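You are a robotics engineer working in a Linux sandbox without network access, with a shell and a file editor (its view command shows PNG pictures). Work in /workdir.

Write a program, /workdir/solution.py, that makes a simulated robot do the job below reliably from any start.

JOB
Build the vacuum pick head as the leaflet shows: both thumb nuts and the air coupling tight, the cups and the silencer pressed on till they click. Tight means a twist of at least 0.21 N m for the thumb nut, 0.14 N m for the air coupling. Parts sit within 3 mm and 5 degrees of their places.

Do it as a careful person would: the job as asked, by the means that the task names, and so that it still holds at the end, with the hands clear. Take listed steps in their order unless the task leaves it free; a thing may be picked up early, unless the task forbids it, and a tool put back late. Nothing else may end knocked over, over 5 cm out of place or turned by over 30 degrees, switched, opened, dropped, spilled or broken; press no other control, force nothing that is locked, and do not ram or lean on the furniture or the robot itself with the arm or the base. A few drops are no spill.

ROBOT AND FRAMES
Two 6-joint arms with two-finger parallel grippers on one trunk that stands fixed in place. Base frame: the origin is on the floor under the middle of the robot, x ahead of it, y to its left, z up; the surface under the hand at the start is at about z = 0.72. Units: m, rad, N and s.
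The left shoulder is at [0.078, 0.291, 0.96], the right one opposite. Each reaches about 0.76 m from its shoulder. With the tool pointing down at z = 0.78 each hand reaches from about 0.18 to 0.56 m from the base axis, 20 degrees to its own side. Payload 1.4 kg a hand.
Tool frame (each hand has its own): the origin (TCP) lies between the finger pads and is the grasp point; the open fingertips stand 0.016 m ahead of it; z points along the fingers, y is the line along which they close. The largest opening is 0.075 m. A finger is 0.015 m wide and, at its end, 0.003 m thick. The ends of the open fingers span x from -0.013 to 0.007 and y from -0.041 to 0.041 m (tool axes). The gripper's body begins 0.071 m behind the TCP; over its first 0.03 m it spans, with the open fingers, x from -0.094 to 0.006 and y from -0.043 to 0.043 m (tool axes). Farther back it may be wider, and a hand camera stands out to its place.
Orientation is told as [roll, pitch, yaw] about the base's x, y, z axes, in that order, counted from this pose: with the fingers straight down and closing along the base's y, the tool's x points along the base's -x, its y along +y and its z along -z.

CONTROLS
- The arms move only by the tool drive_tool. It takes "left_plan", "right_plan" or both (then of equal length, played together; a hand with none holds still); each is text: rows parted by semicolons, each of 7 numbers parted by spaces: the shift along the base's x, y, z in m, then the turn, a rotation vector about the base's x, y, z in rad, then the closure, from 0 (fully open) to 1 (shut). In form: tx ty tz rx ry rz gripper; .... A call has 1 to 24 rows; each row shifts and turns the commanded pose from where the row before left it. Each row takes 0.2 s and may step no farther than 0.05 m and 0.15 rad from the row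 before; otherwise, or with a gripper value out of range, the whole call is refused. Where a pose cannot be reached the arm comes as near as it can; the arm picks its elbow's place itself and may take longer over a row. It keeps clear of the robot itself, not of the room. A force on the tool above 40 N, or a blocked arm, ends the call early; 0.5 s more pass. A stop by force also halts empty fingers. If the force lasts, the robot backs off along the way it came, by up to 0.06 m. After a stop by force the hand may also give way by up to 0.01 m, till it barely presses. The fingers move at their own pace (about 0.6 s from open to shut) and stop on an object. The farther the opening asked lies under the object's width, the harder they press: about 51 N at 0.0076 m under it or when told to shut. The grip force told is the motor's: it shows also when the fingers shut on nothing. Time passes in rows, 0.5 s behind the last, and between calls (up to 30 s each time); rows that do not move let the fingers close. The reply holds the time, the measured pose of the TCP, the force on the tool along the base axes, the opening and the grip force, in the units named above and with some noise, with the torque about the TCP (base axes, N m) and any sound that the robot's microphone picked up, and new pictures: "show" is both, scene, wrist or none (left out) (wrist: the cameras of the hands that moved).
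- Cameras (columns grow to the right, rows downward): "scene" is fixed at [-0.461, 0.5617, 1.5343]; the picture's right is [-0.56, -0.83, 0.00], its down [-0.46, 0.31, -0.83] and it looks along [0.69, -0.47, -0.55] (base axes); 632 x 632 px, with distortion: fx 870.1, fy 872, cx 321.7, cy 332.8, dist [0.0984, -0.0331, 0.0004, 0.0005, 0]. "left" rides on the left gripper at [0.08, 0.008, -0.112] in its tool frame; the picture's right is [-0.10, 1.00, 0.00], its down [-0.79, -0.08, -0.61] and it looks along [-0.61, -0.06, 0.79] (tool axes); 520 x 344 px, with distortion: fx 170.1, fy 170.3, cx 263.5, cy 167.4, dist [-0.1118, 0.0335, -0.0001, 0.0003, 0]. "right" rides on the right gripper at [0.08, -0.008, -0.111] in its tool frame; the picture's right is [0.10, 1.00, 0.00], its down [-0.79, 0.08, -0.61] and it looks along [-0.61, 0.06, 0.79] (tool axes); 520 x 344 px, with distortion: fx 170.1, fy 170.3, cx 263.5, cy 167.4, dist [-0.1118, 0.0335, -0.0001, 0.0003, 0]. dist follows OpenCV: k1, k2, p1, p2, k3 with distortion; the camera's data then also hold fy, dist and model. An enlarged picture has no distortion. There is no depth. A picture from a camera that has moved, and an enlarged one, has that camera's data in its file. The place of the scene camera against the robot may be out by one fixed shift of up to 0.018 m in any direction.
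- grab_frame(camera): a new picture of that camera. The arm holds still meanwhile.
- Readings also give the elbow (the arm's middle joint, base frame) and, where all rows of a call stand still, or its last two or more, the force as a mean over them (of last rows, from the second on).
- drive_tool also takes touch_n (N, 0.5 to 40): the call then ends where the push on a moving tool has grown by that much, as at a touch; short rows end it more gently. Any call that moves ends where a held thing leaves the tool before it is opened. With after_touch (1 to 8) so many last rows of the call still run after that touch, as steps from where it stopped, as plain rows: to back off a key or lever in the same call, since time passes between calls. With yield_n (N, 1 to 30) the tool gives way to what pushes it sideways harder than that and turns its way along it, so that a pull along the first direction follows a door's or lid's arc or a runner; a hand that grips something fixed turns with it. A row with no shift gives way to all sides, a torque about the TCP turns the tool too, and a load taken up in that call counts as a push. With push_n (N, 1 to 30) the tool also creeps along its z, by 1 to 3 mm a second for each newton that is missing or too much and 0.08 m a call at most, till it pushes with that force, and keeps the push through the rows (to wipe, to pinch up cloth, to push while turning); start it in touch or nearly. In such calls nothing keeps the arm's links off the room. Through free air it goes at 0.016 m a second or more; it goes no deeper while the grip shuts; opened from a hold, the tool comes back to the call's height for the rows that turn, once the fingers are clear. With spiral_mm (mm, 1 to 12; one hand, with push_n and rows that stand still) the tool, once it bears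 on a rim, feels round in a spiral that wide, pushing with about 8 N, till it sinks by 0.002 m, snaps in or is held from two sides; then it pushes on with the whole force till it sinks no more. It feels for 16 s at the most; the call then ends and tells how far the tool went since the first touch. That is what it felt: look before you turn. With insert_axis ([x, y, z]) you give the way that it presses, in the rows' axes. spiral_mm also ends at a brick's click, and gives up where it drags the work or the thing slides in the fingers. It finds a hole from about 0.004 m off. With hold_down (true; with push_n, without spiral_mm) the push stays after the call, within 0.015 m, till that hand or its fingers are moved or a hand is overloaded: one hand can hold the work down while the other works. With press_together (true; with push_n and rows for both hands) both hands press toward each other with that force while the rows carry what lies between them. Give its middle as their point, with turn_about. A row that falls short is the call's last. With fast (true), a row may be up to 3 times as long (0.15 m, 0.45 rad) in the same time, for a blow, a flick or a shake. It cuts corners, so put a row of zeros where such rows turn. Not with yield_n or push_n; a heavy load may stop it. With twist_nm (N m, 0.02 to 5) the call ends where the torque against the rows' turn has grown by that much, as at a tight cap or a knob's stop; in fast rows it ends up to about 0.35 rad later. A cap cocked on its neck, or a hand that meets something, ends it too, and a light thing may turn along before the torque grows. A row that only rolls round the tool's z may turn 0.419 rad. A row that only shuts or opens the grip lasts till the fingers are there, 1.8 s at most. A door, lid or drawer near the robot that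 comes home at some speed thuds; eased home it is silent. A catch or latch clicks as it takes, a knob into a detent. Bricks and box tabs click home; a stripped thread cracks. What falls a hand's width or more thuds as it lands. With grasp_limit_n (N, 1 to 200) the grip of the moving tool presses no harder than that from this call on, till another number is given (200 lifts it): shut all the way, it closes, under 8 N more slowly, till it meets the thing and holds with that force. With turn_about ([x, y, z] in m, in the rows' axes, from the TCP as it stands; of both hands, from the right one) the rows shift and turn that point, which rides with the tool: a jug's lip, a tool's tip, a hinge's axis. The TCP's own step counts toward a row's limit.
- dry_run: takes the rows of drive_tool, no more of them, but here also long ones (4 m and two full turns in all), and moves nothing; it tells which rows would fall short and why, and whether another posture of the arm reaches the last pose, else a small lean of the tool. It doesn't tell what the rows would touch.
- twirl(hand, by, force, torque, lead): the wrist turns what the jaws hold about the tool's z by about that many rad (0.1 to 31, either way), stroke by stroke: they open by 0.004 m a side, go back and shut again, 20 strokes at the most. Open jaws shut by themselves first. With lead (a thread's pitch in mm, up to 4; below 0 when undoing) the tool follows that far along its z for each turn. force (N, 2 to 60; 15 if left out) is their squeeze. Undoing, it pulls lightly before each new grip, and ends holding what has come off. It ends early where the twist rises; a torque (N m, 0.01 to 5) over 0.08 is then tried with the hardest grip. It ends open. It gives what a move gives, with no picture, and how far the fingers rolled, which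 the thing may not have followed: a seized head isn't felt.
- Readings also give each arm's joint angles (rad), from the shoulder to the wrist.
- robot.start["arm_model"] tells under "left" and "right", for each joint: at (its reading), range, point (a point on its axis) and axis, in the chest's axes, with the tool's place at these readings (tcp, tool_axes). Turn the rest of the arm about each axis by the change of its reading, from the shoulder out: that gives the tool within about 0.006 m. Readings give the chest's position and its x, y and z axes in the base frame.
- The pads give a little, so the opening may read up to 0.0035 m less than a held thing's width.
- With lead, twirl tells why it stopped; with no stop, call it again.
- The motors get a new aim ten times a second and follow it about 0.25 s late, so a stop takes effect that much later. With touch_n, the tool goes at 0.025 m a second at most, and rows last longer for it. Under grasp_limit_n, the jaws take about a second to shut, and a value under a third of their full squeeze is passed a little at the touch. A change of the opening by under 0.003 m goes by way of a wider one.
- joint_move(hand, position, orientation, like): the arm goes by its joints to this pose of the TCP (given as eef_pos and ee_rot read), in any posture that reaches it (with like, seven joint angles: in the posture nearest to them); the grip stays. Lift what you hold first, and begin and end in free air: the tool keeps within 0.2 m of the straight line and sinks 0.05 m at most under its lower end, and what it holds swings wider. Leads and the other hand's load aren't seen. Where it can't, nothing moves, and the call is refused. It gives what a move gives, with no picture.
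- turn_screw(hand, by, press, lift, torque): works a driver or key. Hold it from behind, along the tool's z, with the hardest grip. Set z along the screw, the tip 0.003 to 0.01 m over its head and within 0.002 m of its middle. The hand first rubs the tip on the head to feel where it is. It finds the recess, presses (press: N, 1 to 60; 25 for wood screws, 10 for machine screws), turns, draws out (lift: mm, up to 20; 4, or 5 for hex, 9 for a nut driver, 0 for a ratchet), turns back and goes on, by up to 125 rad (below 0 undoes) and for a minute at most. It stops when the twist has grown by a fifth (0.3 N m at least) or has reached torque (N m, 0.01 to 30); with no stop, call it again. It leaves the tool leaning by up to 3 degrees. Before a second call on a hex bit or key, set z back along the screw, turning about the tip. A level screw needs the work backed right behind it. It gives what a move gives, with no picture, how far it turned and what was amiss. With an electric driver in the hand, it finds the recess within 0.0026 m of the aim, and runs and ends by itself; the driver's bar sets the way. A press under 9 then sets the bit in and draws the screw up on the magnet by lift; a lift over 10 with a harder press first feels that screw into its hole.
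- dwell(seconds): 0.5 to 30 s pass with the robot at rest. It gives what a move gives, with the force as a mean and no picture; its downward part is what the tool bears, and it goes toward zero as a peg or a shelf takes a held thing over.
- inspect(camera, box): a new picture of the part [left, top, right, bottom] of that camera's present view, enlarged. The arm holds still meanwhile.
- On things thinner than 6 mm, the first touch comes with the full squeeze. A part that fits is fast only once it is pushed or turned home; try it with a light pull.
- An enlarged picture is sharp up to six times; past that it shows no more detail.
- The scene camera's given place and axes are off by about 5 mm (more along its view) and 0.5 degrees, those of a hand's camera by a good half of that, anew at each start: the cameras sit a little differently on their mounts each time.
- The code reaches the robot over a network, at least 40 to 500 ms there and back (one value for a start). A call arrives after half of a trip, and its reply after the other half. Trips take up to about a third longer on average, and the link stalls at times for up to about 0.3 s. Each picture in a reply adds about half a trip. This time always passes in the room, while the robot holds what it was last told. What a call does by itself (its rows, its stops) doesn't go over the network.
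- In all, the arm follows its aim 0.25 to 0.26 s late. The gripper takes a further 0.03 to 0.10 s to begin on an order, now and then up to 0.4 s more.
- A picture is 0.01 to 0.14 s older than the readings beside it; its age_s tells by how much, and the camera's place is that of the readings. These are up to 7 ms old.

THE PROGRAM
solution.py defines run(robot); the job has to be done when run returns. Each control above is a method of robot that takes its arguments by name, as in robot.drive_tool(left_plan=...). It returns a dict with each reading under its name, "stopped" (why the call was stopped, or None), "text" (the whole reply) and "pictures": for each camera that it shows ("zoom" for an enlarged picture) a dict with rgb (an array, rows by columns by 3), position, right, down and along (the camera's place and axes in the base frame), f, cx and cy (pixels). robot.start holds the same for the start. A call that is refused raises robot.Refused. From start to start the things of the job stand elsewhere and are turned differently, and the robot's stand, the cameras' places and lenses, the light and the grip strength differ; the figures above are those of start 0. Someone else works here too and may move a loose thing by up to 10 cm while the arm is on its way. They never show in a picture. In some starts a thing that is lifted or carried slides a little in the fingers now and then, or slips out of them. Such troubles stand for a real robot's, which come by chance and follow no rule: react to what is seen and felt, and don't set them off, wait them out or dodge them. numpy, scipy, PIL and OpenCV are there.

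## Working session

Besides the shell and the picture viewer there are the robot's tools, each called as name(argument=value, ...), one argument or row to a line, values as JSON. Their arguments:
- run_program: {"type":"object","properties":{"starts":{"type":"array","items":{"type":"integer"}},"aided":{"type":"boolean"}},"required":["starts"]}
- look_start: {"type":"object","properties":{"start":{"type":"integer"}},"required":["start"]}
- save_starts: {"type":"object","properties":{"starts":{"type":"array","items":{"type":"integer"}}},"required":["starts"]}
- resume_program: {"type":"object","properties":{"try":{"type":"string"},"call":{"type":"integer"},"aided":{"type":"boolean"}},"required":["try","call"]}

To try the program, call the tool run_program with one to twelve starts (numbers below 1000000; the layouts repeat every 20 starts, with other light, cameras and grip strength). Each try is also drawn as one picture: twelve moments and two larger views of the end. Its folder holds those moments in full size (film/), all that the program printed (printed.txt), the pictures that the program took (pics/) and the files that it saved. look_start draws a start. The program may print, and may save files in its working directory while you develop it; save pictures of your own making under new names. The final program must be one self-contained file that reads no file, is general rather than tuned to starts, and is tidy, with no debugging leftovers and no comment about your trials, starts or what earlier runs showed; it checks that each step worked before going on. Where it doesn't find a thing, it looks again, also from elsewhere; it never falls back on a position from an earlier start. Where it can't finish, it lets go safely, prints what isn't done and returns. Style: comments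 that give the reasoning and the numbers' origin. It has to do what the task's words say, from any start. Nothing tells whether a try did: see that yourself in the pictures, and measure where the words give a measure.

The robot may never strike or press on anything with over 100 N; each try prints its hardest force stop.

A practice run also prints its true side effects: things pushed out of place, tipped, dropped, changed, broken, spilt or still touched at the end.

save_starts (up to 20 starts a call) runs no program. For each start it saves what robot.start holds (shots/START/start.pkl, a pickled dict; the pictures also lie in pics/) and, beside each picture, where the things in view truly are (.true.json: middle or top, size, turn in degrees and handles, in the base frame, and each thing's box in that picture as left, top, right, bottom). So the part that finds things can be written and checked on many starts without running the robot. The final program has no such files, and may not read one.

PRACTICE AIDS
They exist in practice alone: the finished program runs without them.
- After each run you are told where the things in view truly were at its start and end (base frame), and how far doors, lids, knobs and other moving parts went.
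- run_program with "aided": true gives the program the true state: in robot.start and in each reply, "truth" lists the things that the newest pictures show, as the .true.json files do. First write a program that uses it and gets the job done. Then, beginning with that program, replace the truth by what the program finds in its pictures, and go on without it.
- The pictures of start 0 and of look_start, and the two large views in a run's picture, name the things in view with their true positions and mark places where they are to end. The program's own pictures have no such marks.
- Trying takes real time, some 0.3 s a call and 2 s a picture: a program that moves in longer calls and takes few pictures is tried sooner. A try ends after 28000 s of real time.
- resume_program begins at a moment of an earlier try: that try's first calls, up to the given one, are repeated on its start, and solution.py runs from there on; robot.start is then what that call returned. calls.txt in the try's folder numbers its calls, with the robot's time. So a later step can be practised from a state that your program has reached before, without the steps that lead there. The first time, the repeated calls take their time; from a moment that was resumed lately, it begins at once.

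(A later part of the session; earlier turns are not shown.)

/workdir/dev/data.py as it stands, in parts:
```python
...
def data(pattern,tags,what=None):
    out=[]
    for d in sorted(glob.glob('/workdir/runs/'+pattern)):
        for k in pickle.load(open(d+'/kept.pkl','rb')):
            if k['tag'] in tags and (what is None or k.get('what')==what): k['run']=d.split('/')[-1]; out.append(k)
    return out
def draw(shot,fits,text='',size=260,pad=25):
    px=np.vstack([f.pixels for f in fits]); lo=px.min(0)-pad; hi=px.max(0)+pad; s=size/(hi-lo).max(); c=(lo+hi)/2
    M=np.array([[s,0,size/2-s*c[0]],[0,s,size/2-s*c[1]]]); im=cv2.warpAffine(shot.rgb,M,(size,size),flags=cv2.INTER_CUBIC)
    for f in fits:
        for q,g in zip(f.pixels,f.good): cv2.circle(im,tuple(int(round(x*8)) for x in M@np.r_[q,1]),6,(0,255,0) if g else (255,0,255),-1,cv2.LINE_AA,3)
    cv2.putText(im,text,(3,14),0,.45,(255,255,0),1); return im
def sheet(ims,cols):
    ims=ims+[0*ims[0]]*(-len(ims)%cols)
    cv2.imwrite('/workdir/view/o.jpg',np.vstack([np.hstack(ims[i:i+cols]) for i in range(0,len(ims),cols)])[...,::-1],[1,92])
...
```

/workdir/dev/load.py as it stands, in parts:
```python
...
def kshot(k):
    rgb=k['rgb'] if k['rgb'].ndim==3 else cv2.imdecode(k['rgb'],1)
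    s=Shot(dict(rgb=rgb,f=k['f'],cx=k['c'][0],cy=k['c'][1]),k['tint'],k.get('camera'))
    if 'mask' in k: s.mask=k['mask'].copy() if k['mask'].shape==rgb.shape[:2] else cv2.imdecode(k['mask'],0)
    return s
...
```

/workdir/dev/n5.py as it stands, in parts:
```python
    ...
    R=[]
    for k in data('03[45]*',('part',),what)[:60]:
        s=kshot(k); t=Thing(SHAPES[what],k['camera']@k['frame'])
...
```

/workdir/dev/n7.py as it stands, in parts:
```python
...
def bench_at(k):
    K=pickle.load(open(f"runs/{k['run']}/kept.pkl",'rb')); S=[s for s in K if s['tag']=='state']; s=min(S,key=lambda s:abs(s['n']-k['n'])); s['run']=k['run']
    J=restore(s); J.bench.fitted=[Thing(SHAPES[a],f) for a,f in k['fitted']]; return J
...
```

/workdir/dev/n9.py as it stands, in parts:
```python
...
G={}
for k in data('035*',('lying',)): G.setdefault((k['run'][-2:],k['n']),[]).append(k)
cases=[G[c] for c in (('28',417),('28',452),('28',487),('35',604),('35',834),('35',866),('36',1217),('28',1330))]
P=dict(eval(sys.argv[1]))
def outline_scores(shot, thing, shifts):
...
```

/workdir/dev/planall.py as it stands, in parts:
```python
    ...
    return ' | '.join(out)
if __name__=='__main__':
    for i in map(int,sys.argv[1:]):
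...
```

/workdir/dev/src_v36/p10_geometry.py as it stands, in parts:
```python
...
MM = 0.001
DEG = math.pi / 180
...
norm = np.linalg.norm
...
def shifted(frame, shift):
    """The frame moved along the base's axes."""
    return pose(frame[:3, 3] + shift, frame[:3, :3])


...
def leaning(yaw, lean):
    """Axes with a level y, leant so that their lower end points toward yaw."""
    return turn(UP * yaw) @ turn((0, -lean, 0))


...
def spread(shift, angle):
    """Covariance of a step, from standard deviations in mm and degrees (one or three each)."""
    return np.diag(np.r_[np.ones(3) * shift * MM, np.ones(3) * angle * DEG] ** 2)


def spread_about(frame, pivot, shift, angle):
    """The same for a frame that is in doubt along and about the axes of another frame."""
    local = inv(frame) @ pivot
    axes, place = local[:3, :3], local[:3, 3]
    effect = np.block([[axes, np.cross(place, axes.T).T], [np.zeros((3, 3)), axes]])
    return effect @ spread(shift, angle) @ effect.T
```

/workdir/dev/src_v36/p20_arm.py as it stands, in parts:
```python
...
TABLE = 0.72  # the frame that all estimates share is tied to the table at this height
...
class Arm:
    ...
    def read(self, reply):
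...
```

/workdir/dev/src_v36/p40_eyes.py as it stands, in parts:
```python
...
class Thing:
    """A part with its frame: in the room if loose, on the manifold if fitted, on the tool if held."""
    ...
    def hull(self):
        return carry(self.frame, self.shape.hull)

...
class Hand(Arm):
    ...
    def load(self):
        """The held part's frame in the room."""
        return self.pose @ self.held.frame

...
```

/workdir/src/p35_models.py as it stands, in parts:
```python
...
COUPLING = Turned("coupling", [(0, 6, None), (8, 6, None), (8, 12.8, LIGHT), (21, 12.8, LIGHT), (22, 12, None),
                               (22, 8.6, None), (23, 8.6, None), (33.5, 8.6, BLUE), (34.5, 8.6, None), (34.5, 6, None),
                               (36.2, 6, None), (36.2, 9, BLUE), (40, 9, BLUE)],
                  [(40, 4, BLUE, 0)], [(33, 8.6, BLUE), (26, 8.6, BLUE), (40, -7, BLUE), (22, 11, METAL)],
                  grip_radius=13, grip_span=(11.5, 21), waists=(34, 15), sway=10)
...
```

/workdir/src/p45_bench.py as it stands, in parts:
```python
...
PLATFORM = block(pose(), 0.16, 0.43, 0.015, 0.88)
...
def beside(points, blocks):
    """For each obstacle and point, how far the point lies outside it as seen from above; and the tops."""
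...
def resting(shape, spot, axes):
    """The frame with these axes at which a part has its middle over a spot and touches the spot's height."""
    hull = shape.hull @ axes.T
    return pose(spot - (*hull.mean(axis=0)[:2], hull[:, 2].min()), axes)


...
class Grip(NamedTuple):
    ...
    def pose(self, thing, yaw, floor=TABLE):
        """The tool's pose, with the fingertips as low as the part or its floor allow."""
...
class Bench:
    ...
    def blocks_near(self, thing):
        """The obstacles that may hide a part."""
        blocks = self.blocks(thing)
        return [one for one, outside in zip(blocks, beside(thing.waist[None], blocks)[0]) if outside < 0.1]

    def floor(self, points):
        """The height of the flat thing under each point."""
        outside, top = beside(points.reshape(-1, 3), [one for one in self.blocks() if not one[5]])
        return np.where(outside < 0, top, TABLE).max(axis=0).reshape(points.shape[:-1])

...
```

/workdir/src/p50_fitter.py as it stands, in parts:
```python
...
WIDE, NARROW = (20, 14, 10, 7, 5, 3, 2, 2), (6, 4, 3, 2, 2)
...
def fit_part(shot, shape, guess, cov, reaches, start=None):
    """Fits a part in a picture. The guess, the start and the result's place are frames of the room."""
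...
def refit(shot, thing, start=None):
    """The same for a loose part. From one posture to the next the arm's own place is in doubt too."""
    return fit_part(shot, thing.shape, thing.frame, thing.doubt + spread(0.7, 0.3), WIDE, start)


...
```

View /workdir/view/o.jpg

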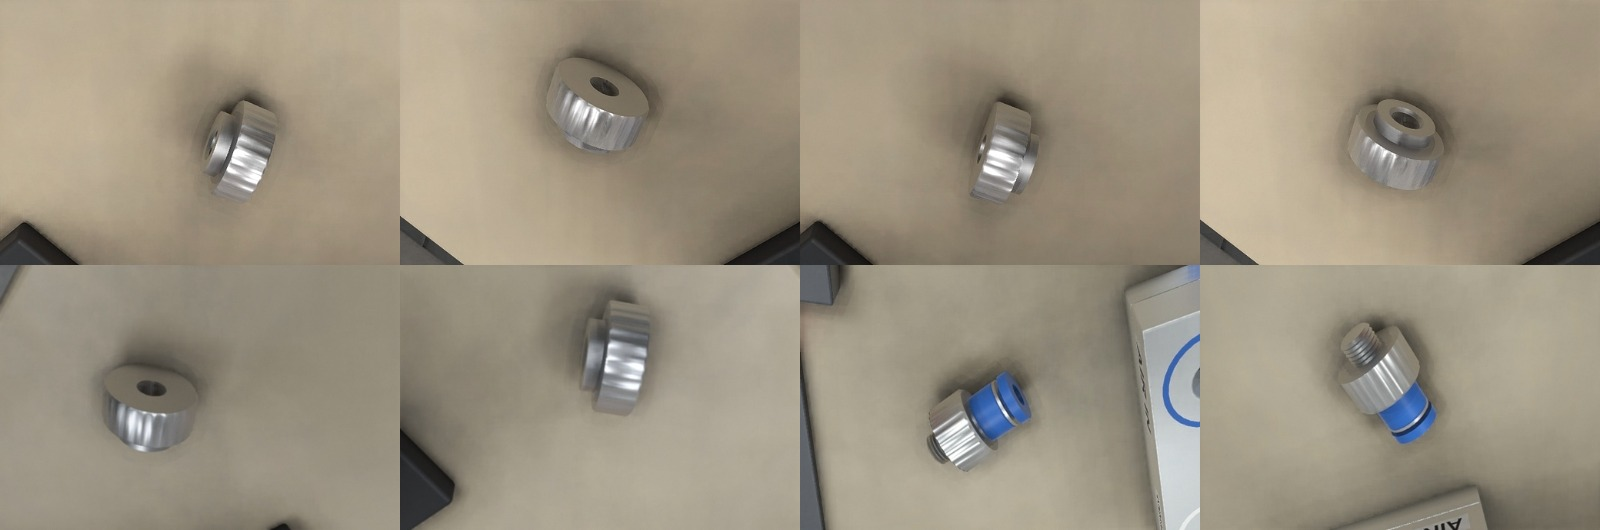

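```bash
cd /workdir; cat > dev/n11.py <<'E'
exec(open('/workdir/dev/n9.py').read().split("out=[]")[0])
for g in (cases[2],cases[6]):
    k=g[0]; J=bench_at(k); shape=SHAPES[k['what']]; t=Thing(shape,k['camera']@k['frame']); mid=t.hull.mean(0); print(t.frame[:3,2],mid)
    shots=[kshot(x) for x in g]; spot=np.r_[mid[:2],.72]
    shifts = np.mgrid[-21:22:1.5, -21:22:1.5, -12:13:3].reshape(3, -1).T * MM
    finds = []
    for yaw, tilt in [(0, 0), (0, 180), *itertools.product(range(0, 360, 20), (30, 60, 82, 98, 120, 150))]:
        guess = Thing(shape, resting(shape, spot, leaning(yaw * DEG, tilt * DEG)))
        scores = sum(outline_scores(shot, guess, shifts) for shot in shots)
        finds.append((scores.max(), Thing(shape, shifted(guess.frame, shifts[scores.argmax()])),yaw,tilt,shifts[scores.argmax()]*1e3))
    for sc,thing,yaw,tilt,sh in sorted(finds,key=lambda f:-f[0])[:12]:
        thing.doubt = spread_about(thing.frame, pose(thing.waist), 3, 8); fits=[]
        for shot in shots * 2:
            fits.append(refit(shot, thing))
            if fits[-1].hits: thing.frame, thing.doubt = fits[-1].place, fits[-1].cov
        print('%.2f'%sc,yaw,tilt,sh,[(f.hits,len(f.edges)) for f in fits],thing.frame[:3,2],'%.1f'%((thing.hull[:,2].min()-.72)*1e3))
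E
python3 dev/n11.py "dict(sel=1,shr=20)"
```

```text
[-0.51  0.86 -0.  ] [ 0.32 -0.3   0.74]
1.02 140 120 [-3.  3. -3.] [(118, 246), (118, 228), (127, 246), (97, 229)] [ 0.67 -0.65 -0.36] -4.2
1.00 160 120 [-4.5  1.5  0. ] [(95, 226), (98, 227), (102, 228), (76, 227)] [ 0.82 -0.27 -0.51] -0.7
0.98 120 98 [-4.5  3.   0. ] [(118, 242), (82, 232), (112, 243), (82, 231)] [ 0.61 -0.79 -0.06] -8.0
0.98 180 120 [-6. -3.  0.] [(90, 227), (79, 233), (87, 227), (86, 231)] [ 0.9  -0.08 -0.43] -1.0
0.98 280 120 [-1.5  4.5 -9. ] [(95, 226), (53, 179), (97, 227), (76, 179)] [-0.34  0.83 -0.43] -9.5
0.96 300 82 [-1.5  1.5 -3. ] [(114, 258), (39, 104), (96, 257), (41, 104)] [-0.57  0.82 -0.03] -6.3
0.96 120 120 [-3.   1.5 -3. ] [(105, 258), (109, 237), (113, 258), (114, 232)] [ 0.33 -0.87 -0.38] -2.1
0.96 100 30 [-4.5  6.  -9. ] [(53, 104), (43, 104), (41, 104), (43, 104)] [ 0.2  -0.67  0.72] -5.1
0.95 120 30 [ -4.5   7.5 -12. ] [(47, 104), (54, 104), (49, 104), (51, 104)] [ 0.38 -0.58  0.72] -12.3
0.95 300 150 [ 0.  6. -9.] [(87, 226), (94, 224), (95, 226), (96, 224)] [-0.32  0.25 -0.91] -10.0
0.94 260 150 [  0.   6. -12.] [(79, 229), (90, 226), (71, 229), (97, 226)] [ 0.06  0.23 -0.97] -8.9
0.93 200 120 [-6.  -1.5  3. ] [(88, 231), (100, 228), (72, 229), (95, 227)] [ 0.86  0.2  -0.46] 0.6
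[ 0.86  0.51 -0.01] [0.36 0.01 0.73]
1.06 200 98 [0.  1.5 0. ] [(91, 141), (51, 114), (95, 140), (53, 114)] [0.85 0.52 0.1 ] -8.3
1.04 200 120 [ 0.  -1.5 -6. ] [(83, 116), (35, 100), (92, 119), (30, 103)] [ 0.87  0.32 -0.38] -2.8
1.03 220 60 [ 0.   1.5 -6. ] [(73, 137), (43, 145), (80, 139), (60, 144)] [0.6  0.61 0.52] -10.2
0.99 200 82 [ 0.  3. -3.] [(93, 140), (51, 115), (96, 139), (52, 114)] [0.85 0.52 0.1 ] -8.1
0.99 220 82 [0.  1.5 3. ] [(88, 139), (55, 115), (93, 139), (60, 115)] [0.84 0.53 0.11] -7.7
0.95 160 150 [-1.5  1.5  3. ] [(49, 104), (49, 76), (50, 105), (40, 77)] [ 0.48 -0.14 -0.86] -3.8
0.95 180 120 [-1.5  1.5 -3. ] [(58, 114), (38, 102), (52, 114), (31, 102)] [ 0.89  0.14 -0.44] -6.0
0.94 220 98 [ 0.  -4.5 -6. ] [(110, 146), (47, 111), (57, 146), (52, 111)] [ 0.86  0.51 -0.01] -5.0
0.92 220 30 [-3.  3. -6.] [(55, 117), (61, 134), (60, 117), (59, 134)] [0.36 0.53 0.77] -3.2
0.92 240 30 [-3.   1.5 -6. ] [(54, 117), (57, 135), (57, 117), (57, 134)] [0.35 0.53 0.77] -3.2
0.90 180 150 [ 1.5  0.  -6. ] [(69, 111), (43, 100), (67, 109), (44, 98)] [ 0.78  0.16 -0.61] -5.8
0.88 240 60 [ 1.5 -1.5 -6. ] [(58, 137), (46, 145), (64, 136), (34, 144)] [0.49 0.72 0.49] -7.6
```

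```bash
cd /workdir; grep -l -i "coupling" shots/*/pics/*.true.json | head -3; python3 - <<'E'
import json,glob
seen={}
for f in glob.glob('/workdir/shots/*/pics/*.true.json'):
    for t in json.load(open(f)):
        seen.setdefault(t['name'],{k:v for k,v in t.items() if k in('size','centre','top','middle')})
print(seen)
E
cat > dev/n12.py <<'E'
exec(open('/workdir/dev/n9.py').read().split("P=dict")[0])
ims=[]
for k in (G['28',1173][0],G['28',1173][1],G['28',1330][0],G['39',1247][0],G['39',1247][1],G['36',1217][1]):
    s=kshot(k); t=Thing(COUPLING,k['camera']@k['frame']); t.doubt=spread(1,2); s.mask[:]=0; f=fit_part(s,COUPLING,t.frame,t.doubt,(3,2,2)); ims.append(draw(s,[f],'%.2f'%f.share,500,22))
sheet(ims,3)
E
python3 dev/n12.py
```

```text
Traceback (most recent call last):
  File "<stdin>", line 5, in <module>
TypeError: string indices must be integers, not 'str'
```

View /workdir/view/o.jpg

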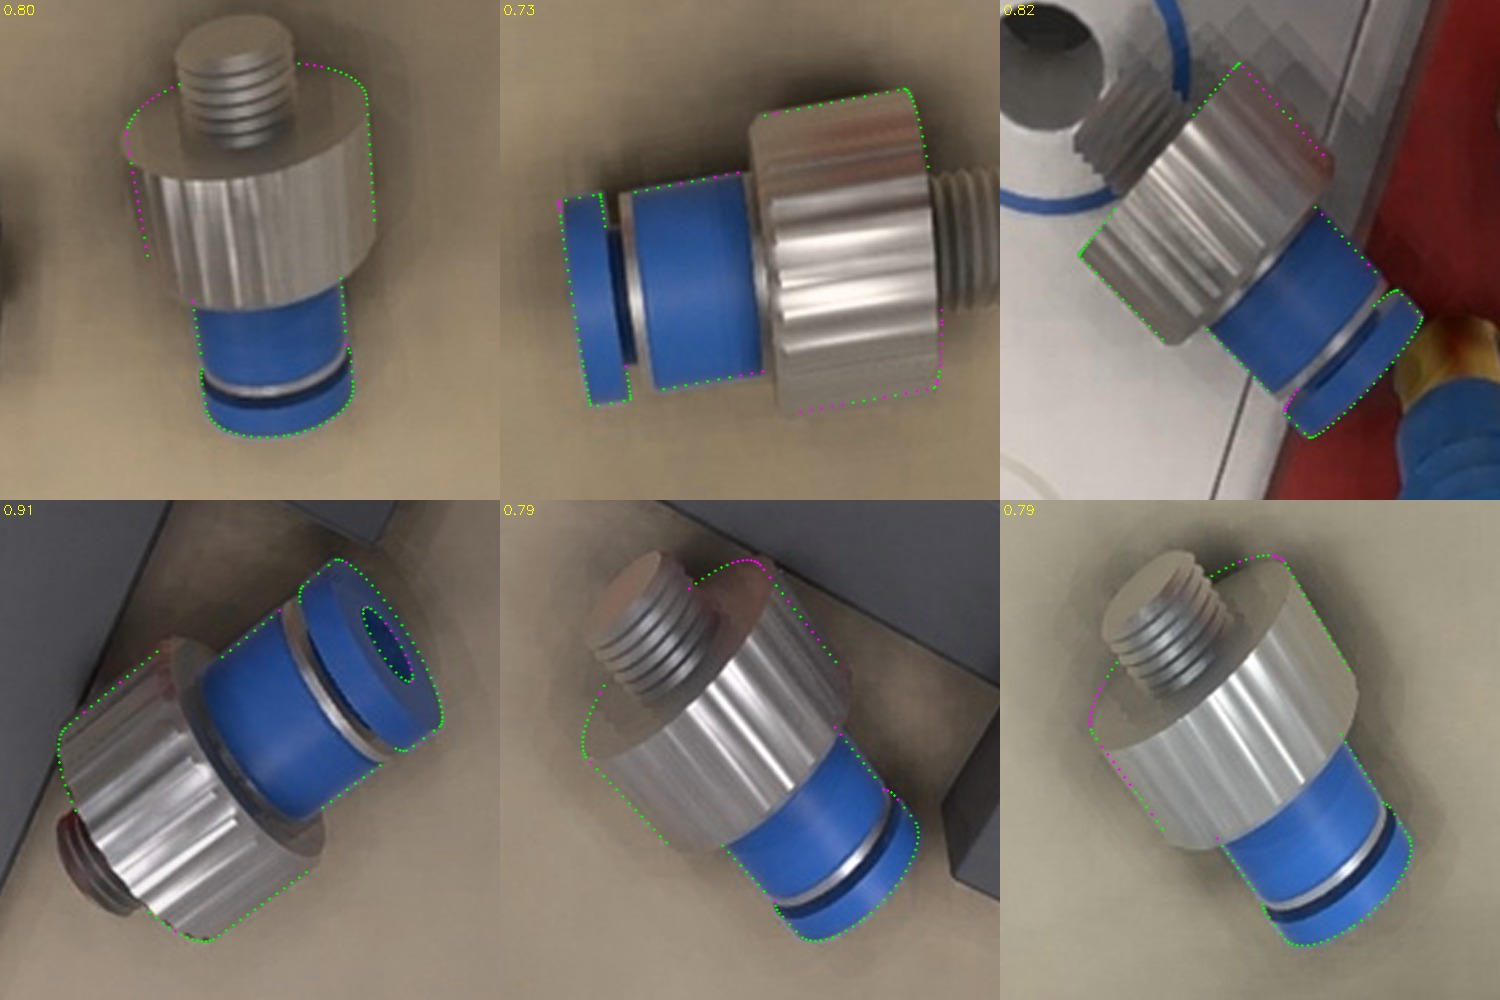

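```bash
cd /workdir; cat > dev/n13.py <<'E'
import sys,os
exec(open('/workdir/dev/n9.py').read().split("out=[]")[0].replace("data('035*'","data('03[45]*'").replace("dict(eval(sys.argv[1]))","dict(sel=1,shr=20)"))
TRUE_=[('28',417),('28',452),('28',487),('35',604),('35',834),('35',866),('33',771),('28',1173),('28',1330),('36',1217),('39',1247),('36',1410),('39',99),('35',266),('28',1099),('39',962)]
FALSE_=[('28',679),('36',743),('39',797),('39',1362),('28',1248),('39',968),('39',422)]
def case(c):
    g=G[c]; k=g[0]; J=bench_at(k); shape=SHAPES[k['what']]; t=Thing(shape,k['camera']@k['frame'])
    mid=t.hull.mean(0); J.bench.loose=[x for x in J.bench.loose if norm(x.hull.mean(0)-mid)>.03]
    shots=[kshot(x) for x in g]
    for s in shots: s.obstacles=J.bench.blocks_near(t)
    fn='/tmp/finds_%s_%d.pkl'%c
    if not os.path.exists(fn):
        spot=np.r_[mid[:2],J.bench.floor(mid)]; shifts = np.mgrid[-21:22:1.5, -21:22:1.5, -12:13:3].reshape(3, -1).T * MM; finds=[]
        for yaw, tilt in [(0, 0), (0, 180), *itertools.product(range(0, 360, 15), (30, 60, 80, 100, 120, 150))]:
            guess = Thing(shape, resting(shape, spot, leaning(yaw * DEG, tilt * DEG)))
            scores = sum(outline_scores(shot, guess, shifts) for shot in shots)
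            finds.append((scores.max(), shifted(guess.frame, shifts[scores.argmax()]),tilt))
        pickle.dump(finds,open(fn,'wb'))
    return shape,shots,pickle.load(open(fn,'rb'))
def fine(shape,shots,finds,n=12,reaches=WIDE,slop=(.7,.3),free=4,bias=0,rounds=2):
    results=[]
    for _, frame,_ in finds[:2] + sorted(finds[2:], key=lambda find: -find[0]-bias*(abs(find[2]-90)<15))[:n]:
        thing=Thing(shape,frame); thing.doubt = spread_about(thing.frame, pose(thing.waist), 3, 8); fits = []
        for shot in shots * rounds:
            fits.append(fit_part(shot,shape,thing.frame,thing.doubt+spread(*slop),reaches))
            if fits[-1].hits: thing.frame, thing.doubt = fits[-1].place, fits[-1].cov
        hits, sought_for = np.sum([(fit.hits, len(fit.edges)) for fit in fits[-len(shots):]], axis=0)
        outside, top = beside(thing.hull, shots[0].obstacles + [PLATFORM])
        room = min(np.maximum(outside, thing.hull[:, 2] - top).min(), thing.hull[:, 2].min() - TABLE)
        results.append(hits / (sought_for + 40) - 30 * max(0, abs(room) - free * MM))
    return max(results)
if __name__=='__main__':
    C=[case(c) for c in (TRUE_+FALSE_)[::int(os.environ.get('DIR',1))]][::int(os.environ.get('DIR',1))]
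    for a in sys.argv[1:]:
        o=np.array([fine(*c,**eval('dict(%s)'%a)) for c in C])*100
        print(a,'\n  ',o[:len(TRUE_)].round().astype(int),o[len(TRUE_):].round().astype(int),flush=True)
E
python3 dev/n13.py "free=7" "free=7,slop=(2,.5)" "free=7,slop=(2,.5),reaches=(12,8,5,3,2,2)" & DIR=-1 python3 dev/n13.py "free=7,slop=(2,1),reaches=(8,6,4,3,2,2),rounds=3,bias=.1" "free=7,slop=(2,1),bias=.1,rounds=3"; wait
```

```text
free=7 
   [68 43 49 65 38 41 66 68 64 68 72 78 75 69 72 83] [44 43 48 47 37 42 36]
free=7,slop=(2,1),reaches=(8,6,4,3,2,2),rounds=3,bias=.1 
   [73 54 48 50 45 45 46 65 63 62 73 78 74 70 47 84] [52 45 38 51 31 37 40]
free=7,slop=(2,.5) 
   [69 42 41 66 41 38 67 66 56 57 73 78 75 72 71 84] [50 48 43 41 28 42 43]
free=7,slop=(2,1),bias=.1,rounds=3 
   [73 57 71 68 70 44 69 68 58 62 72 78 75 73 47 85] [49 40 43 51 33 41 38]
free=7,slop=(2,.5),reaches=(12,8,5,3,2,2) 
   [53 48 40 47 39 41 67 69 59 56 73 78 74 72 71 84] [51 42 47 50 36 37 35]
```

```bash
cd /workdir && ls && ls src dev && wc -l src/* && cat build.py && cat dev/ed.py
```

```text
build.py
dev
mont.py
pics
runs
shots
solution.py
src
start0
view
dev:
a1.py
a3.py
a4.py
a5.py
a6.py
a7.py
a8.py
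a9.py
b1.py
b10.py
b11.py
b2.py
b3.py
b4.py
b5.py
b6.py
b7.py
b8.py
b9.py
base.py
calls.py
common.py
data.py
dbg.py
e1.py
e10.py
e11.py
e12.py
e13.py
e14.py
e15.py
e16.py
e17.py
e18.py
e19.py
e2.py
e20.py
e21.py
e22.py
e23.py
e24.py
e25.py
e3.py
e4.py
e5.py
e6.py
e7.py
e8.py
e9.py
ed.py
far.py
far2.py
fit0.py
jsteps.py
lay.py
load.py
n1.py
n10.py
n11.py
n12.py
n13.py
n2.py
n3.py
n4.py
n5.py
n6.py
n7.py
n8.py
n9.py
planall.py
plot.py
prof.py
src_v0
src_v34
src_v36
steps.py
sv.py
svt.py
tau.py
truth.py
vis0.py
vis1.py

src:
p10_geometry.py
p20_arm.py
p30_vision.py
p35_models.py
p40_eyes.py
p42_survey.py
p45_bench.py
p50_fitter.py
p55_job.py
p60_run.py
   118 src/p10_geometry.py
   310 src/p20_arm.py
   207 src/p30_vision.py
   187 src/p35_models.py
   183 src/p40_eyes.py
   152 src/p42_survey.py
   262 src/p45_bench.py
   475 src/p50_fitter.py
   303 src/p55_job.py
    12 src/p60_run.py
  2209 total
"""build.py [extra files] : development build; build.py final : the tidy file"""
import sys,glob,re,base64,zlib
final=sys.argv[1:]==['final']
parts=[open(f).read().strip('\n') for f in sorted(glob.glob('/workdir/src/p*.py'))]
parts=[p for p in parts if p]
if not final: parts[1:1]=[open('/workdir/dev/dbg.py').read()];parts+=[open(f).read() if f.endswith('.py') else '_BLOB=%r'%base64.b64encode(zlib.compress(open(f,'rb').read())) for f in sys.argv[1:]]
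s='\n\n\n'.join(parts)+'\n'
if final: s=''.join(l for l in s.splitlines(True) if '#DBG' not in l)
open('/workdir/solution.py','w').write(s);compile(s,'solution.py','exec');print(len(s.splitlines()),'lines')
def sub(f,a,b,n=1):
    import glob
    f=glob.glob('/workdir/src/%s*'%f)[0] if '/' not in f else f
    s=open(f).read(); assert s.count(a)>=1,(f,a); assert n!=1 or s.count(a)==1,('many',f,a); open(f,'w').write(s.replace(a,b))
def between(f,a,b,new):
    import glob
    f=glob.glob('/workdir/src/%s*'%f)[0] if '/' not in f else f
    s=open(f).read(); i=s.index(a); j=s.index(b,i) if b else len(s); open(f,'w').write(s[:i]+new+s[j:])
```

```bash
cd /workdir && cat src/p10* src/p20*
```

```text
import itertools
import math
from typing import NamedTuple

import cv2
import numpy as np
from scipy.ndimage import map_coordinates
from scipy.spatial.transform import Rotation

MM = 0.001
DEG = math.pi / 180
UP = np.array([0.0, 0.0, 1.0])
DOWN = np.diag([-1.0, 1.0, -1.0])  # the tool's axes at roll = pitch = yaw = 0
inv = np.linalg.inv
norm = np.linalg.norm


# ---------------------------------------------------------------- poses (4 x 4 matrices)

def turn(vector):
    """Rotation matrix of a rotation vector."""
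    return cv2.Rodrigues(np.asarray(vector, float))[0]


def turn_of(matrix):
    """Rotation vector of a rotation matrix."""
    return Rotation.from_matrix(matrix).as_rotvec()


def squared(axes):
    """The rotation matrix nearest to axes that were told with few digits."""
    return Rotation.from_matrix(axes).as_matrix()


def pose(place=(0, 0, 0), axes=None):
    result = np.eye(4)
    result[:3, 3] = place
    if axes is not None:
        result[:3, :3] = axes
    return result


def flat_pose(x, y, z, yaw):
    return pose((x, y, z), turn(UP * yaw))


def axis_pose(place, axis):
    """A frame whose z lies along the axis."""
    across = np.cross(UP, axis)
    return pose(place, turn(unit(across) * math.atan2(norm(across), axis[2])))


def nudge(frame, step):
    """The frame after a step (shift, turn) along and about its own axes."""
    return frame @ pose(step[:3], turn(step[3:]))


def step_between(first, second):
    """The step for which nudge(first, step) is second."""
    change = inv(first) @ second
    return np.r_[change[:3, 3], turn_of(change[:3, :3])]


def gap(first, second):
    """The shift and turn from one pose to another, in the base's axes."""
    return np.r_[second[:3, 3] - first[:3, 3], turn_of(second[:3, :3] @ first[:3, :3].T)]


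def shifted(frame, shift):
    """The frame moved along the base's axes."""
    return pose(frame[:3, 3] + shift, frame[:3, :3])


def carry(frame, points):
    return np.asarray(points) @ frame[:3, :3].T + frame[:3, 3]


def unit(vectors):
    return vectors / np.maximum(norm(vectors, axis=-1, keepdims=True), 1e-12)


def wrap(angle):
    return (angle + math.pi) % (2 * math.pi) - math.pi


def heading(vector):
    return math.atan2(vector[1], vector[0])


def toward(yaw):
    return np.array([math.cos(yaw), math.sin(yaw), 0.0])


def leaning(yaw, lean):
    """Axes with a level y, leant so that their lower end points toward yaw."""
    return turn(UP * yaw) @ turn((0, -lean, 0))


def tilt_of(axes):
    """The lean of such axes."""
    return math.atan2(axes[2, 0], axes[2, 2])


def tool_axes(yaw, lean):
    return leaning(yaw, lean) @ DOWN


def spread(shift, angle):
    """Covariance of a step, from standard deviations in mm and degrees (one or three each)."""
    return np.diag(np.r_[np.ones(3) * shift * MM, np.ones(3) * angle * DEG] ** 2)


def spread_about(frame, pivot, shift, angle):
    """The same for a frame that is in doubt along and about the axes of another frame."""
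    local = inv(frame) @ pivot
    axes, place = local[:3, :3], local[:3, 3]
    effect = np.block([[axes, np.cross(place, axes.T).T], [np.zeros((3, 3)), axes]])
    return effect @ spread(shift, angle) @ effect.T
# ---------------------------------------------------------------- the arms

TABLE = 0.72  # the frame that all estimates share is tied to the table at this height
JOINTS = [0, 1, 3, 4, 5, 6]  # the third of the seven readings belongs to no real joint
FULL_OPENING = 75 * MM
TRAVEL_HEIGHT = 0.875  # a held stem then passes 2 cm over the finished head

# How the true joints differ from the motors' readings, fitted to pictures of the manifold.
SAG = np.array([0, -2.6, 0.1, -6.5, -7.4, 0]) * DEG  # per metre of the hand's lever about the joint
HAND_WEIGHT_AT = np.array([-44, 0, -130]) * MM
BACKLASH = np.array([2.3, 0, 0, 0, 1.4, 0.65]) * 1e-3  # rad to either side
BACKLASH_TRAVEL = 0.003  # rad that the motor goes from the middle of the play to its end
STIFFNESS = np.array([80, 80, 80, 10, 10, 10])  # N m per rad that a command leads its joint


class Trouble(Exception):
    """A step that could not be done."""


class Missing(Trouble):
    """A thing is not where it was thought to be."""


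class Linkage:
    """Kinematics of one arm, as its motors read it."""

    def __init__(self, start, side):
        model = start["arm_model"][side]
        chest = np.array(start["chest position"])
        self.zero = np.array(model["at"])[JOINTS]
        self.points = np.array(model["point"])[JOINTS] + chest
        self.axes = unit(np.array(model["axis"])[JOINTS])
        self.low, self.high = np.array(model["range"])[JOINTS].T
        self.tool = pose(chest + model["tcp"], squared(np.transpose(model["tool_axes"])))
        self.foot = self.points[0]
        self.mirror = -np.sign(self.axes[0, 2])  # the right arm counts its swivels the other way

    def forward(self, joints):
        """The tool's pose, and the Jacobian of its shift and turn in base axes."""
        frame = np.eye(4)
        axes, points = np.empty((6, 3)), np.empty((6, 3))
        for i, angle in enumerate(joints - self.zero):
            axes[i], points[i] = frame[:3, :3] @ self.axes[i], carry(frame, self.points[i])
            spin = turn(self.axes[i] * angle)
            frame = frame @ pose(self.points[i] - spin @ self.points[i], spin)
        frame = frame @ self.tool
        return frame, np.vstack([np.cross(axes, frame[:3, 3] - points).T, axes.T])

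    def inverse(self, target, joints=None):
        """The joint angles for a pose with the elbow up, or None if it is out of reach."""
        if joints is None:
            bearing = heading(target[:3, 3] - 0.2 * target[:3, 2] - self.foot)
            roll = wrap(heading(target[:3, 1]) - 90 * DEG - bearing)
            joints = np.array([-self.mirror * bearing, 0.7, 1.4, 0.8, 1.57, self.mirror * roll])
        joints = joints.copy()
        for _ in range(20):
            frame, jacobian = self.forward(joints)
            miss = gap(frame, target)
            if np.abs(miss).max() < 1e-6:
                return joints
            change = jacobian.T @ np.linalg.solve(jacobian @ jacobian.T + 1e-6 * np.eye(6), miss)
            joints += change * min(1, 0.4 / np.abs(change).max())
            joints[2] = max(joints[2], 0.3)  # the elbow is straight at 0.24 rad
        return None

    def slack(self, joints):
        """How far (rad) the posture is from a joint's stop or from a stretched elbow."""
        return min((joints - self.low).min(), (self.high - joints).min(), (joints[2] - 0.45) / 2)


class Belief:
    """A Kalman filter over what is unknown about both arms and the manifold's place.

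    Each arm has 15 numbers: six joint offsets, the shift of its foot, and a small rest of the
    tool's pose that is forgotten as the arm moves. The last three are the manifold's x, y and yaw.
    """

    ARM = np.r_[np.array([1.5, 0.4, 0.6, 2, 3.5, 3]) * DEG, np.array([8, 4, 3]) * MM, [0.5 * MM] * 3, [0.15 * DEG] * 3]
    MANIFOLD = slice(30, 33)

    def __init__(self):
        self.mean = np.zeros(33)
        self.mean[[1, 16]] = -1.1 * DEG  # the shoulder always hangs that much beside its reading
        self.cov = np.diag(np.r_[self.ARM, self.ARM, 1, 1, 1] ** 2)

    def fade(self, part, keep, deviations):
        """Keeps that share of some numbers and makes up the rest with fresh doubt."""
        self.mean[part] *= keep
        self.cov[part] *= keep
        self.cov[:, part] *= keep
        self.cov[part, part] += np.diag(np.square(deviations)) * (1 - keep ** 2)

    def update(self, effect, expected, step, information):
        """Takes in a fitted pose: effect maps the state to it, expected was its covariance before."""
        shared = self.cov @ effect.T
        self.mean += shared @ np.linalg.solve(expected, step)
        self.cov -= shared @ information @ np.linalg.solve(np.eye(6) + expected @ information, shared.T)
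        self.cov = (self.cov + self.cov.T) / 2

    @property
    def manifold(self):
        x, y, yaw = self.mean[self.MANIFOLD]
        return flat_pose(x, y, TABLE + MANIFOLD_HEIGHT, yaw)

    def place_manifold(self, frame, shift, angle):
        """Starts afresh on the manifold's place, with that doubt in mm and degrees."""
        self.fade(self.MANIFOLD, 0, [shift * MM, shift * MM, angle * DEG])
        self.mean[self.MANIFOLD] = frame[0, 3], frame[1, 3], heading(frame[:3, 0])

    def jostle_manifold(self, shift, angle):
        """Adds to the doubt about the manifold's place, as it lies loose and has been worked on."""
        self.cov[self.MANIFOLD, self.MANIFOLD] += np.diag([shift * MM, shift * MM, angle * DEG]) ** 2


class Arm:
    """Moves one hand by its true pose, which is the reading corrected by the belief."""

    def __init__(self, robot, side, belief):
        self.robot, self.side, self.belief = robot, side, belief
        self.sign = 1 if side == "left" else -1
        self.part = slice(0, 15) if side == "left" else slice(15, 30)
        self.linkage = Linkage(robot.start, side)
        self.joints = np.array(robot.start[side + "_joint angles"])[JOINTS]
        self.play = np.zeros(6)  # where each joint is in its backlash, -1 to 1
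        self.lead = np.zeros(6)  # by how much the command leads each joint
        self.told_opening = FULL_OPENING
        self.settled = True
        self.heard = ""
        self.read(robot.start)
        self.command = self.joints.copy()

    def read(self, reply):
        value = lambda name: reply[f"{self.side}_{name}"]
        told = pose(value("eef_pos"), Rotation.from_euler("xyz", value("ee_rot")).as_matrix() @ DOWN)
        # The pose is told with more digits than the joint angles.
        rounded = np.array(value("joint angles"))[JOINTS]
        joints = self.linkage.inverse(told, rounded)
        joints = rounded if joints is None else joints
        moved = joints - self.joints
        self.joints = joints
        self.play = np.clip(self.play + moved / BACKLASH_TRAVEL, -1, 1)
        self.opening = value("gripper_width")
        self.force = np.array(reply.get(f"{self.side}_mean force", value("force")))  #DBG
        self.twist = value("moment")[2]
        self.heard += str(reply.get("heard", ""))
        way = np.abs(moved).sum()
        first = self.part.start
        self.belief.fade(slice(first + 9, first + 15), math.exp(-way / 0.6), Belief.ARM[9:])
        self.belief.fade(slice(first, first + 6), 1 - 1e-4 * min(way, 1), Belief.ARM[:6])

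    def true_pose(self, joints, errors=None, play=0):
        errors = self.belief.mean[self.part] if errors is None else errors
        frame, jacobian = self.linkage.forward(joints)
        lever = jacobian[2] + np.cross(jacobian[3:].T, frame[:3, :3] @ HAND_WEIGHT_AT)[:, 2]
        frame = self.linkage.forward(joints + errors[:6] + SAG * lever - BACKLASH * play)[0]
        return nudge(shifted(frame, errors[6:9]), errors[9:])

    @property
    def pose(self):
        return self.true_pose(self.joints, play=self.play)

    def joints_for(self, target, guess=None, play=0):
        """The readings at which the tool truly has this pose, or None."""
        joints = self.linkage.inverse(target, guess) if guess is None else guess
        for _ in range(3):
            if joints is None:
                return None
            joints = self.linkage.inverse(self.linkage.forward(joints)[0] @ inv(self.true_pose(joints, play=play)) @ target, joints)
        return joints

    def slack_at(self, target):
        # The wrist lies 0.17 m behind the tool's origin; a quick test spares most hopeless searches.
        joints = None if self.distance(carry(target, -0.17 * UP)) > 0.54 else self.joints_for(target)
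        return -math.inf if joints is None else self.linkage.slack(joints)

    def reach(self, target, guess=None, play=0):
        joints = self.joints_for(target, guess, play)
        if joints is None or self.linkage.slack(joints) < -0.08:
            raise Trouble(f"the {self.side} hand cannot reach {target[:3, 3].round(3)}")
        return joints

    def nearby(self, target):
        """The readings for a pose so near that the backlash stays as it is."""
        return self.reach(target, self.joints, self.play)

    def bearing(self, point):
        return heading(point - self.linkage.foot)

    def distance(self, points):
        return norm((points - self.linkage.foot)[..., :2], axis=-1)

    def call(self, name, **arguments):
        reply = getattr(self.robot, name)(**arguments)
        LOG(self, name, arguments, reply)  #DBG
        return reply

    def drive(self, path, opening=None, still=0, **options):
        """Commands the joints through the postures, and then stands for so many rows.

        Returns whether a limit on the twist among the options has ended the move.
        """
        corners = [self.command] + list(path)
        path = corners[:1] + [joints for a, b in zip(corners, corners[1:]) for joints in self.between(a, b, 0.048)]
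        path += corners[-1:] * still
        self.told_opening = self.told_opening if opening is None else opening
        frames = [self.linkage.forward(joints)[0] for joints in path]
        rows = [" ".join(f"{v:.6f}" for v in (*gap(a, b), 1 - self.told_opening / FULL_OPENING))
                for a, b in zip(frames, frames[1:])]
        for first in range(0, len(rows), 24):  # the most rows that a call takes
            reply = self.call("drive_tool", **{self.side + "_plan": ";".join(rows[first:first + 24])}, **options)
            self.command, self.settled = path[:first + 25][-1], False
            self.read(reply)
            if reply["stopped"] or "out of reach" in reply["text"]:
                self.command = self.joints.copy()  # the robot goes on from where it has got to
                if "twist_nm" in options and any(word in str(reply["stopped"]) for word in ("twist", "torque")):
                    return True
                if reply["stopped"] or first + 24 < len(rows):
                    raise Trouble(f"the {self.side} hand was stopped: {reply['stopped'] or 'out of reach'}")
        return False

    def between(self, first, last, stride):
        """Postures from one to another whose rows keep within the stride and the limit on turns."""
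        count = 1
        while True:
            path = np.linspace(first, last, count + 1)
            frames = [self.linkage.forward(joints)[0] for joints in path]
            steps = np.array([gap(a, b) for a, b in zip(frames, frames[1:])])
            excess = max(norm(steps[:, :3], axis=1).max() / stride, norm(steps[:, 3:], axis=1).max() / 0.135)
            if excess <= 1:
                return list(path[1:])
            count = max(count + 1, int(count * excess))

    def route(self, targets, stride):
        """Postures along straight lines through true poses; the joints share out the turning."""
        path, joints, place = [], self.joints, self.pose[:3, 3]
        for target in targets:
            leg = self.between(joints, self.reach(target), stride)
            for count, posture in enumerate(leg, 1):
                frame = self.true_pose(posture)
                frame[:3, 3] = place + (target[:3, 3] - place) * count / len(leg)
                straight = self.joints_for(frame, posture)
                if straight is not None and self.linkage.slack(straight) > 0:
                    posture = straight
                path += self.between(joints, posture, stride * 1.1)
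                joints = posture
            place = target[:3, 3]
        return path

    def move(self, *targets, stride=0.04, **options):
        """Goes through the poses; the arm comes to rest some millimetres off the last."""
        path = np.array(self.route(targets, stride))
        path += (self.command - self.joints) * np.linspace(1, 0, len(path) + 1)[1:, None]
        self.drive(path, **options)
        self.lead = 0.7 * (self.command - self.joints)

    def correct(self, target, stride=0.01, **options):
        """A short step to the pose, with the command leading by what the joints have trailed so far.

        Every move ends with a fresh scatter of about 0.6 mm, so the lead is a running mean.
        """
        self.drive(self.between(self.command, self.nearby(target) + self.lead, stride), **options)
        self.lead += 0.45 * (self.command - self.joints - self.lead)

    def line_up(self, target, tolerance, **options):
        """Corrects until the tool is that near to the vertical through the pose, four times at most."""
        for _ in range(4):
            self.correct(target, **options)
            if norm(gap(self.pose, target)[:2]) < tolerance:
                return

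    def effort(self, force, point):
        """The lead of the joints' commands with which the hand presses down on a point with that force."""
        jacobian = self.linkage.forward(self.joints)[1]
        return -force * jacobian.T @ np.r_[UP, np.cross(point - self.pose[:3, 3], UP)] / STIFFNESS

    def relax(self, force=0):
        """Takes the command back to where the arm is, so that it presses down with only that force."""
        self.lead = np.zeros(6)
        self.drive(self.between(self.command, self.joints + self.effort(force, self.pose[:3, 3]), 0.025))

    def grip(self, opening, **options):
        self.drive([], opening=opening, still=2, **options)

    def eased(self, target):
        """The pose, leant outward as far as it takes to reach it."""
        across = np.cross(toward(self.bearing(target[:3, 3])), UP)
        for lean in np.arange(0, 40, 3) * DEG:
            leant = pose(target[:3, 3], turn(across * lean) @ target[:3, :3])
            if self.slack_at(leant) > 0.03:
                return leant
        return target

    def travel(self, target, **options):
        """Goes up, across and down to a pose."""
        height = max(TRAVEL_HEIGHT, target[2, 3])
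        corners = [self.eased(shifted(end, UP * (min(height, end[2, 3] + 0.13) - end[2, 3])))
                   for end in (self.pose, target) if end[2, 3] < height - 0.01]
        self.move(*corners, target, **options)

    def park(self):
        """Gets out of the other arm's way, high over the near corner of the table."""
        home = pose((0.22, 0.4 * self.sign, 0.95), DOWN)
        if norm(gap(self.pose, home)[:3]) > 0.05:
            self.travel(home)

    def settle(self):
        """Lets the arm come to rest, so that the readings fit the next picture."""
        if not self.settled:
            self.read(self.call("dwell", seconds=0.5))
            self.settled = True
```

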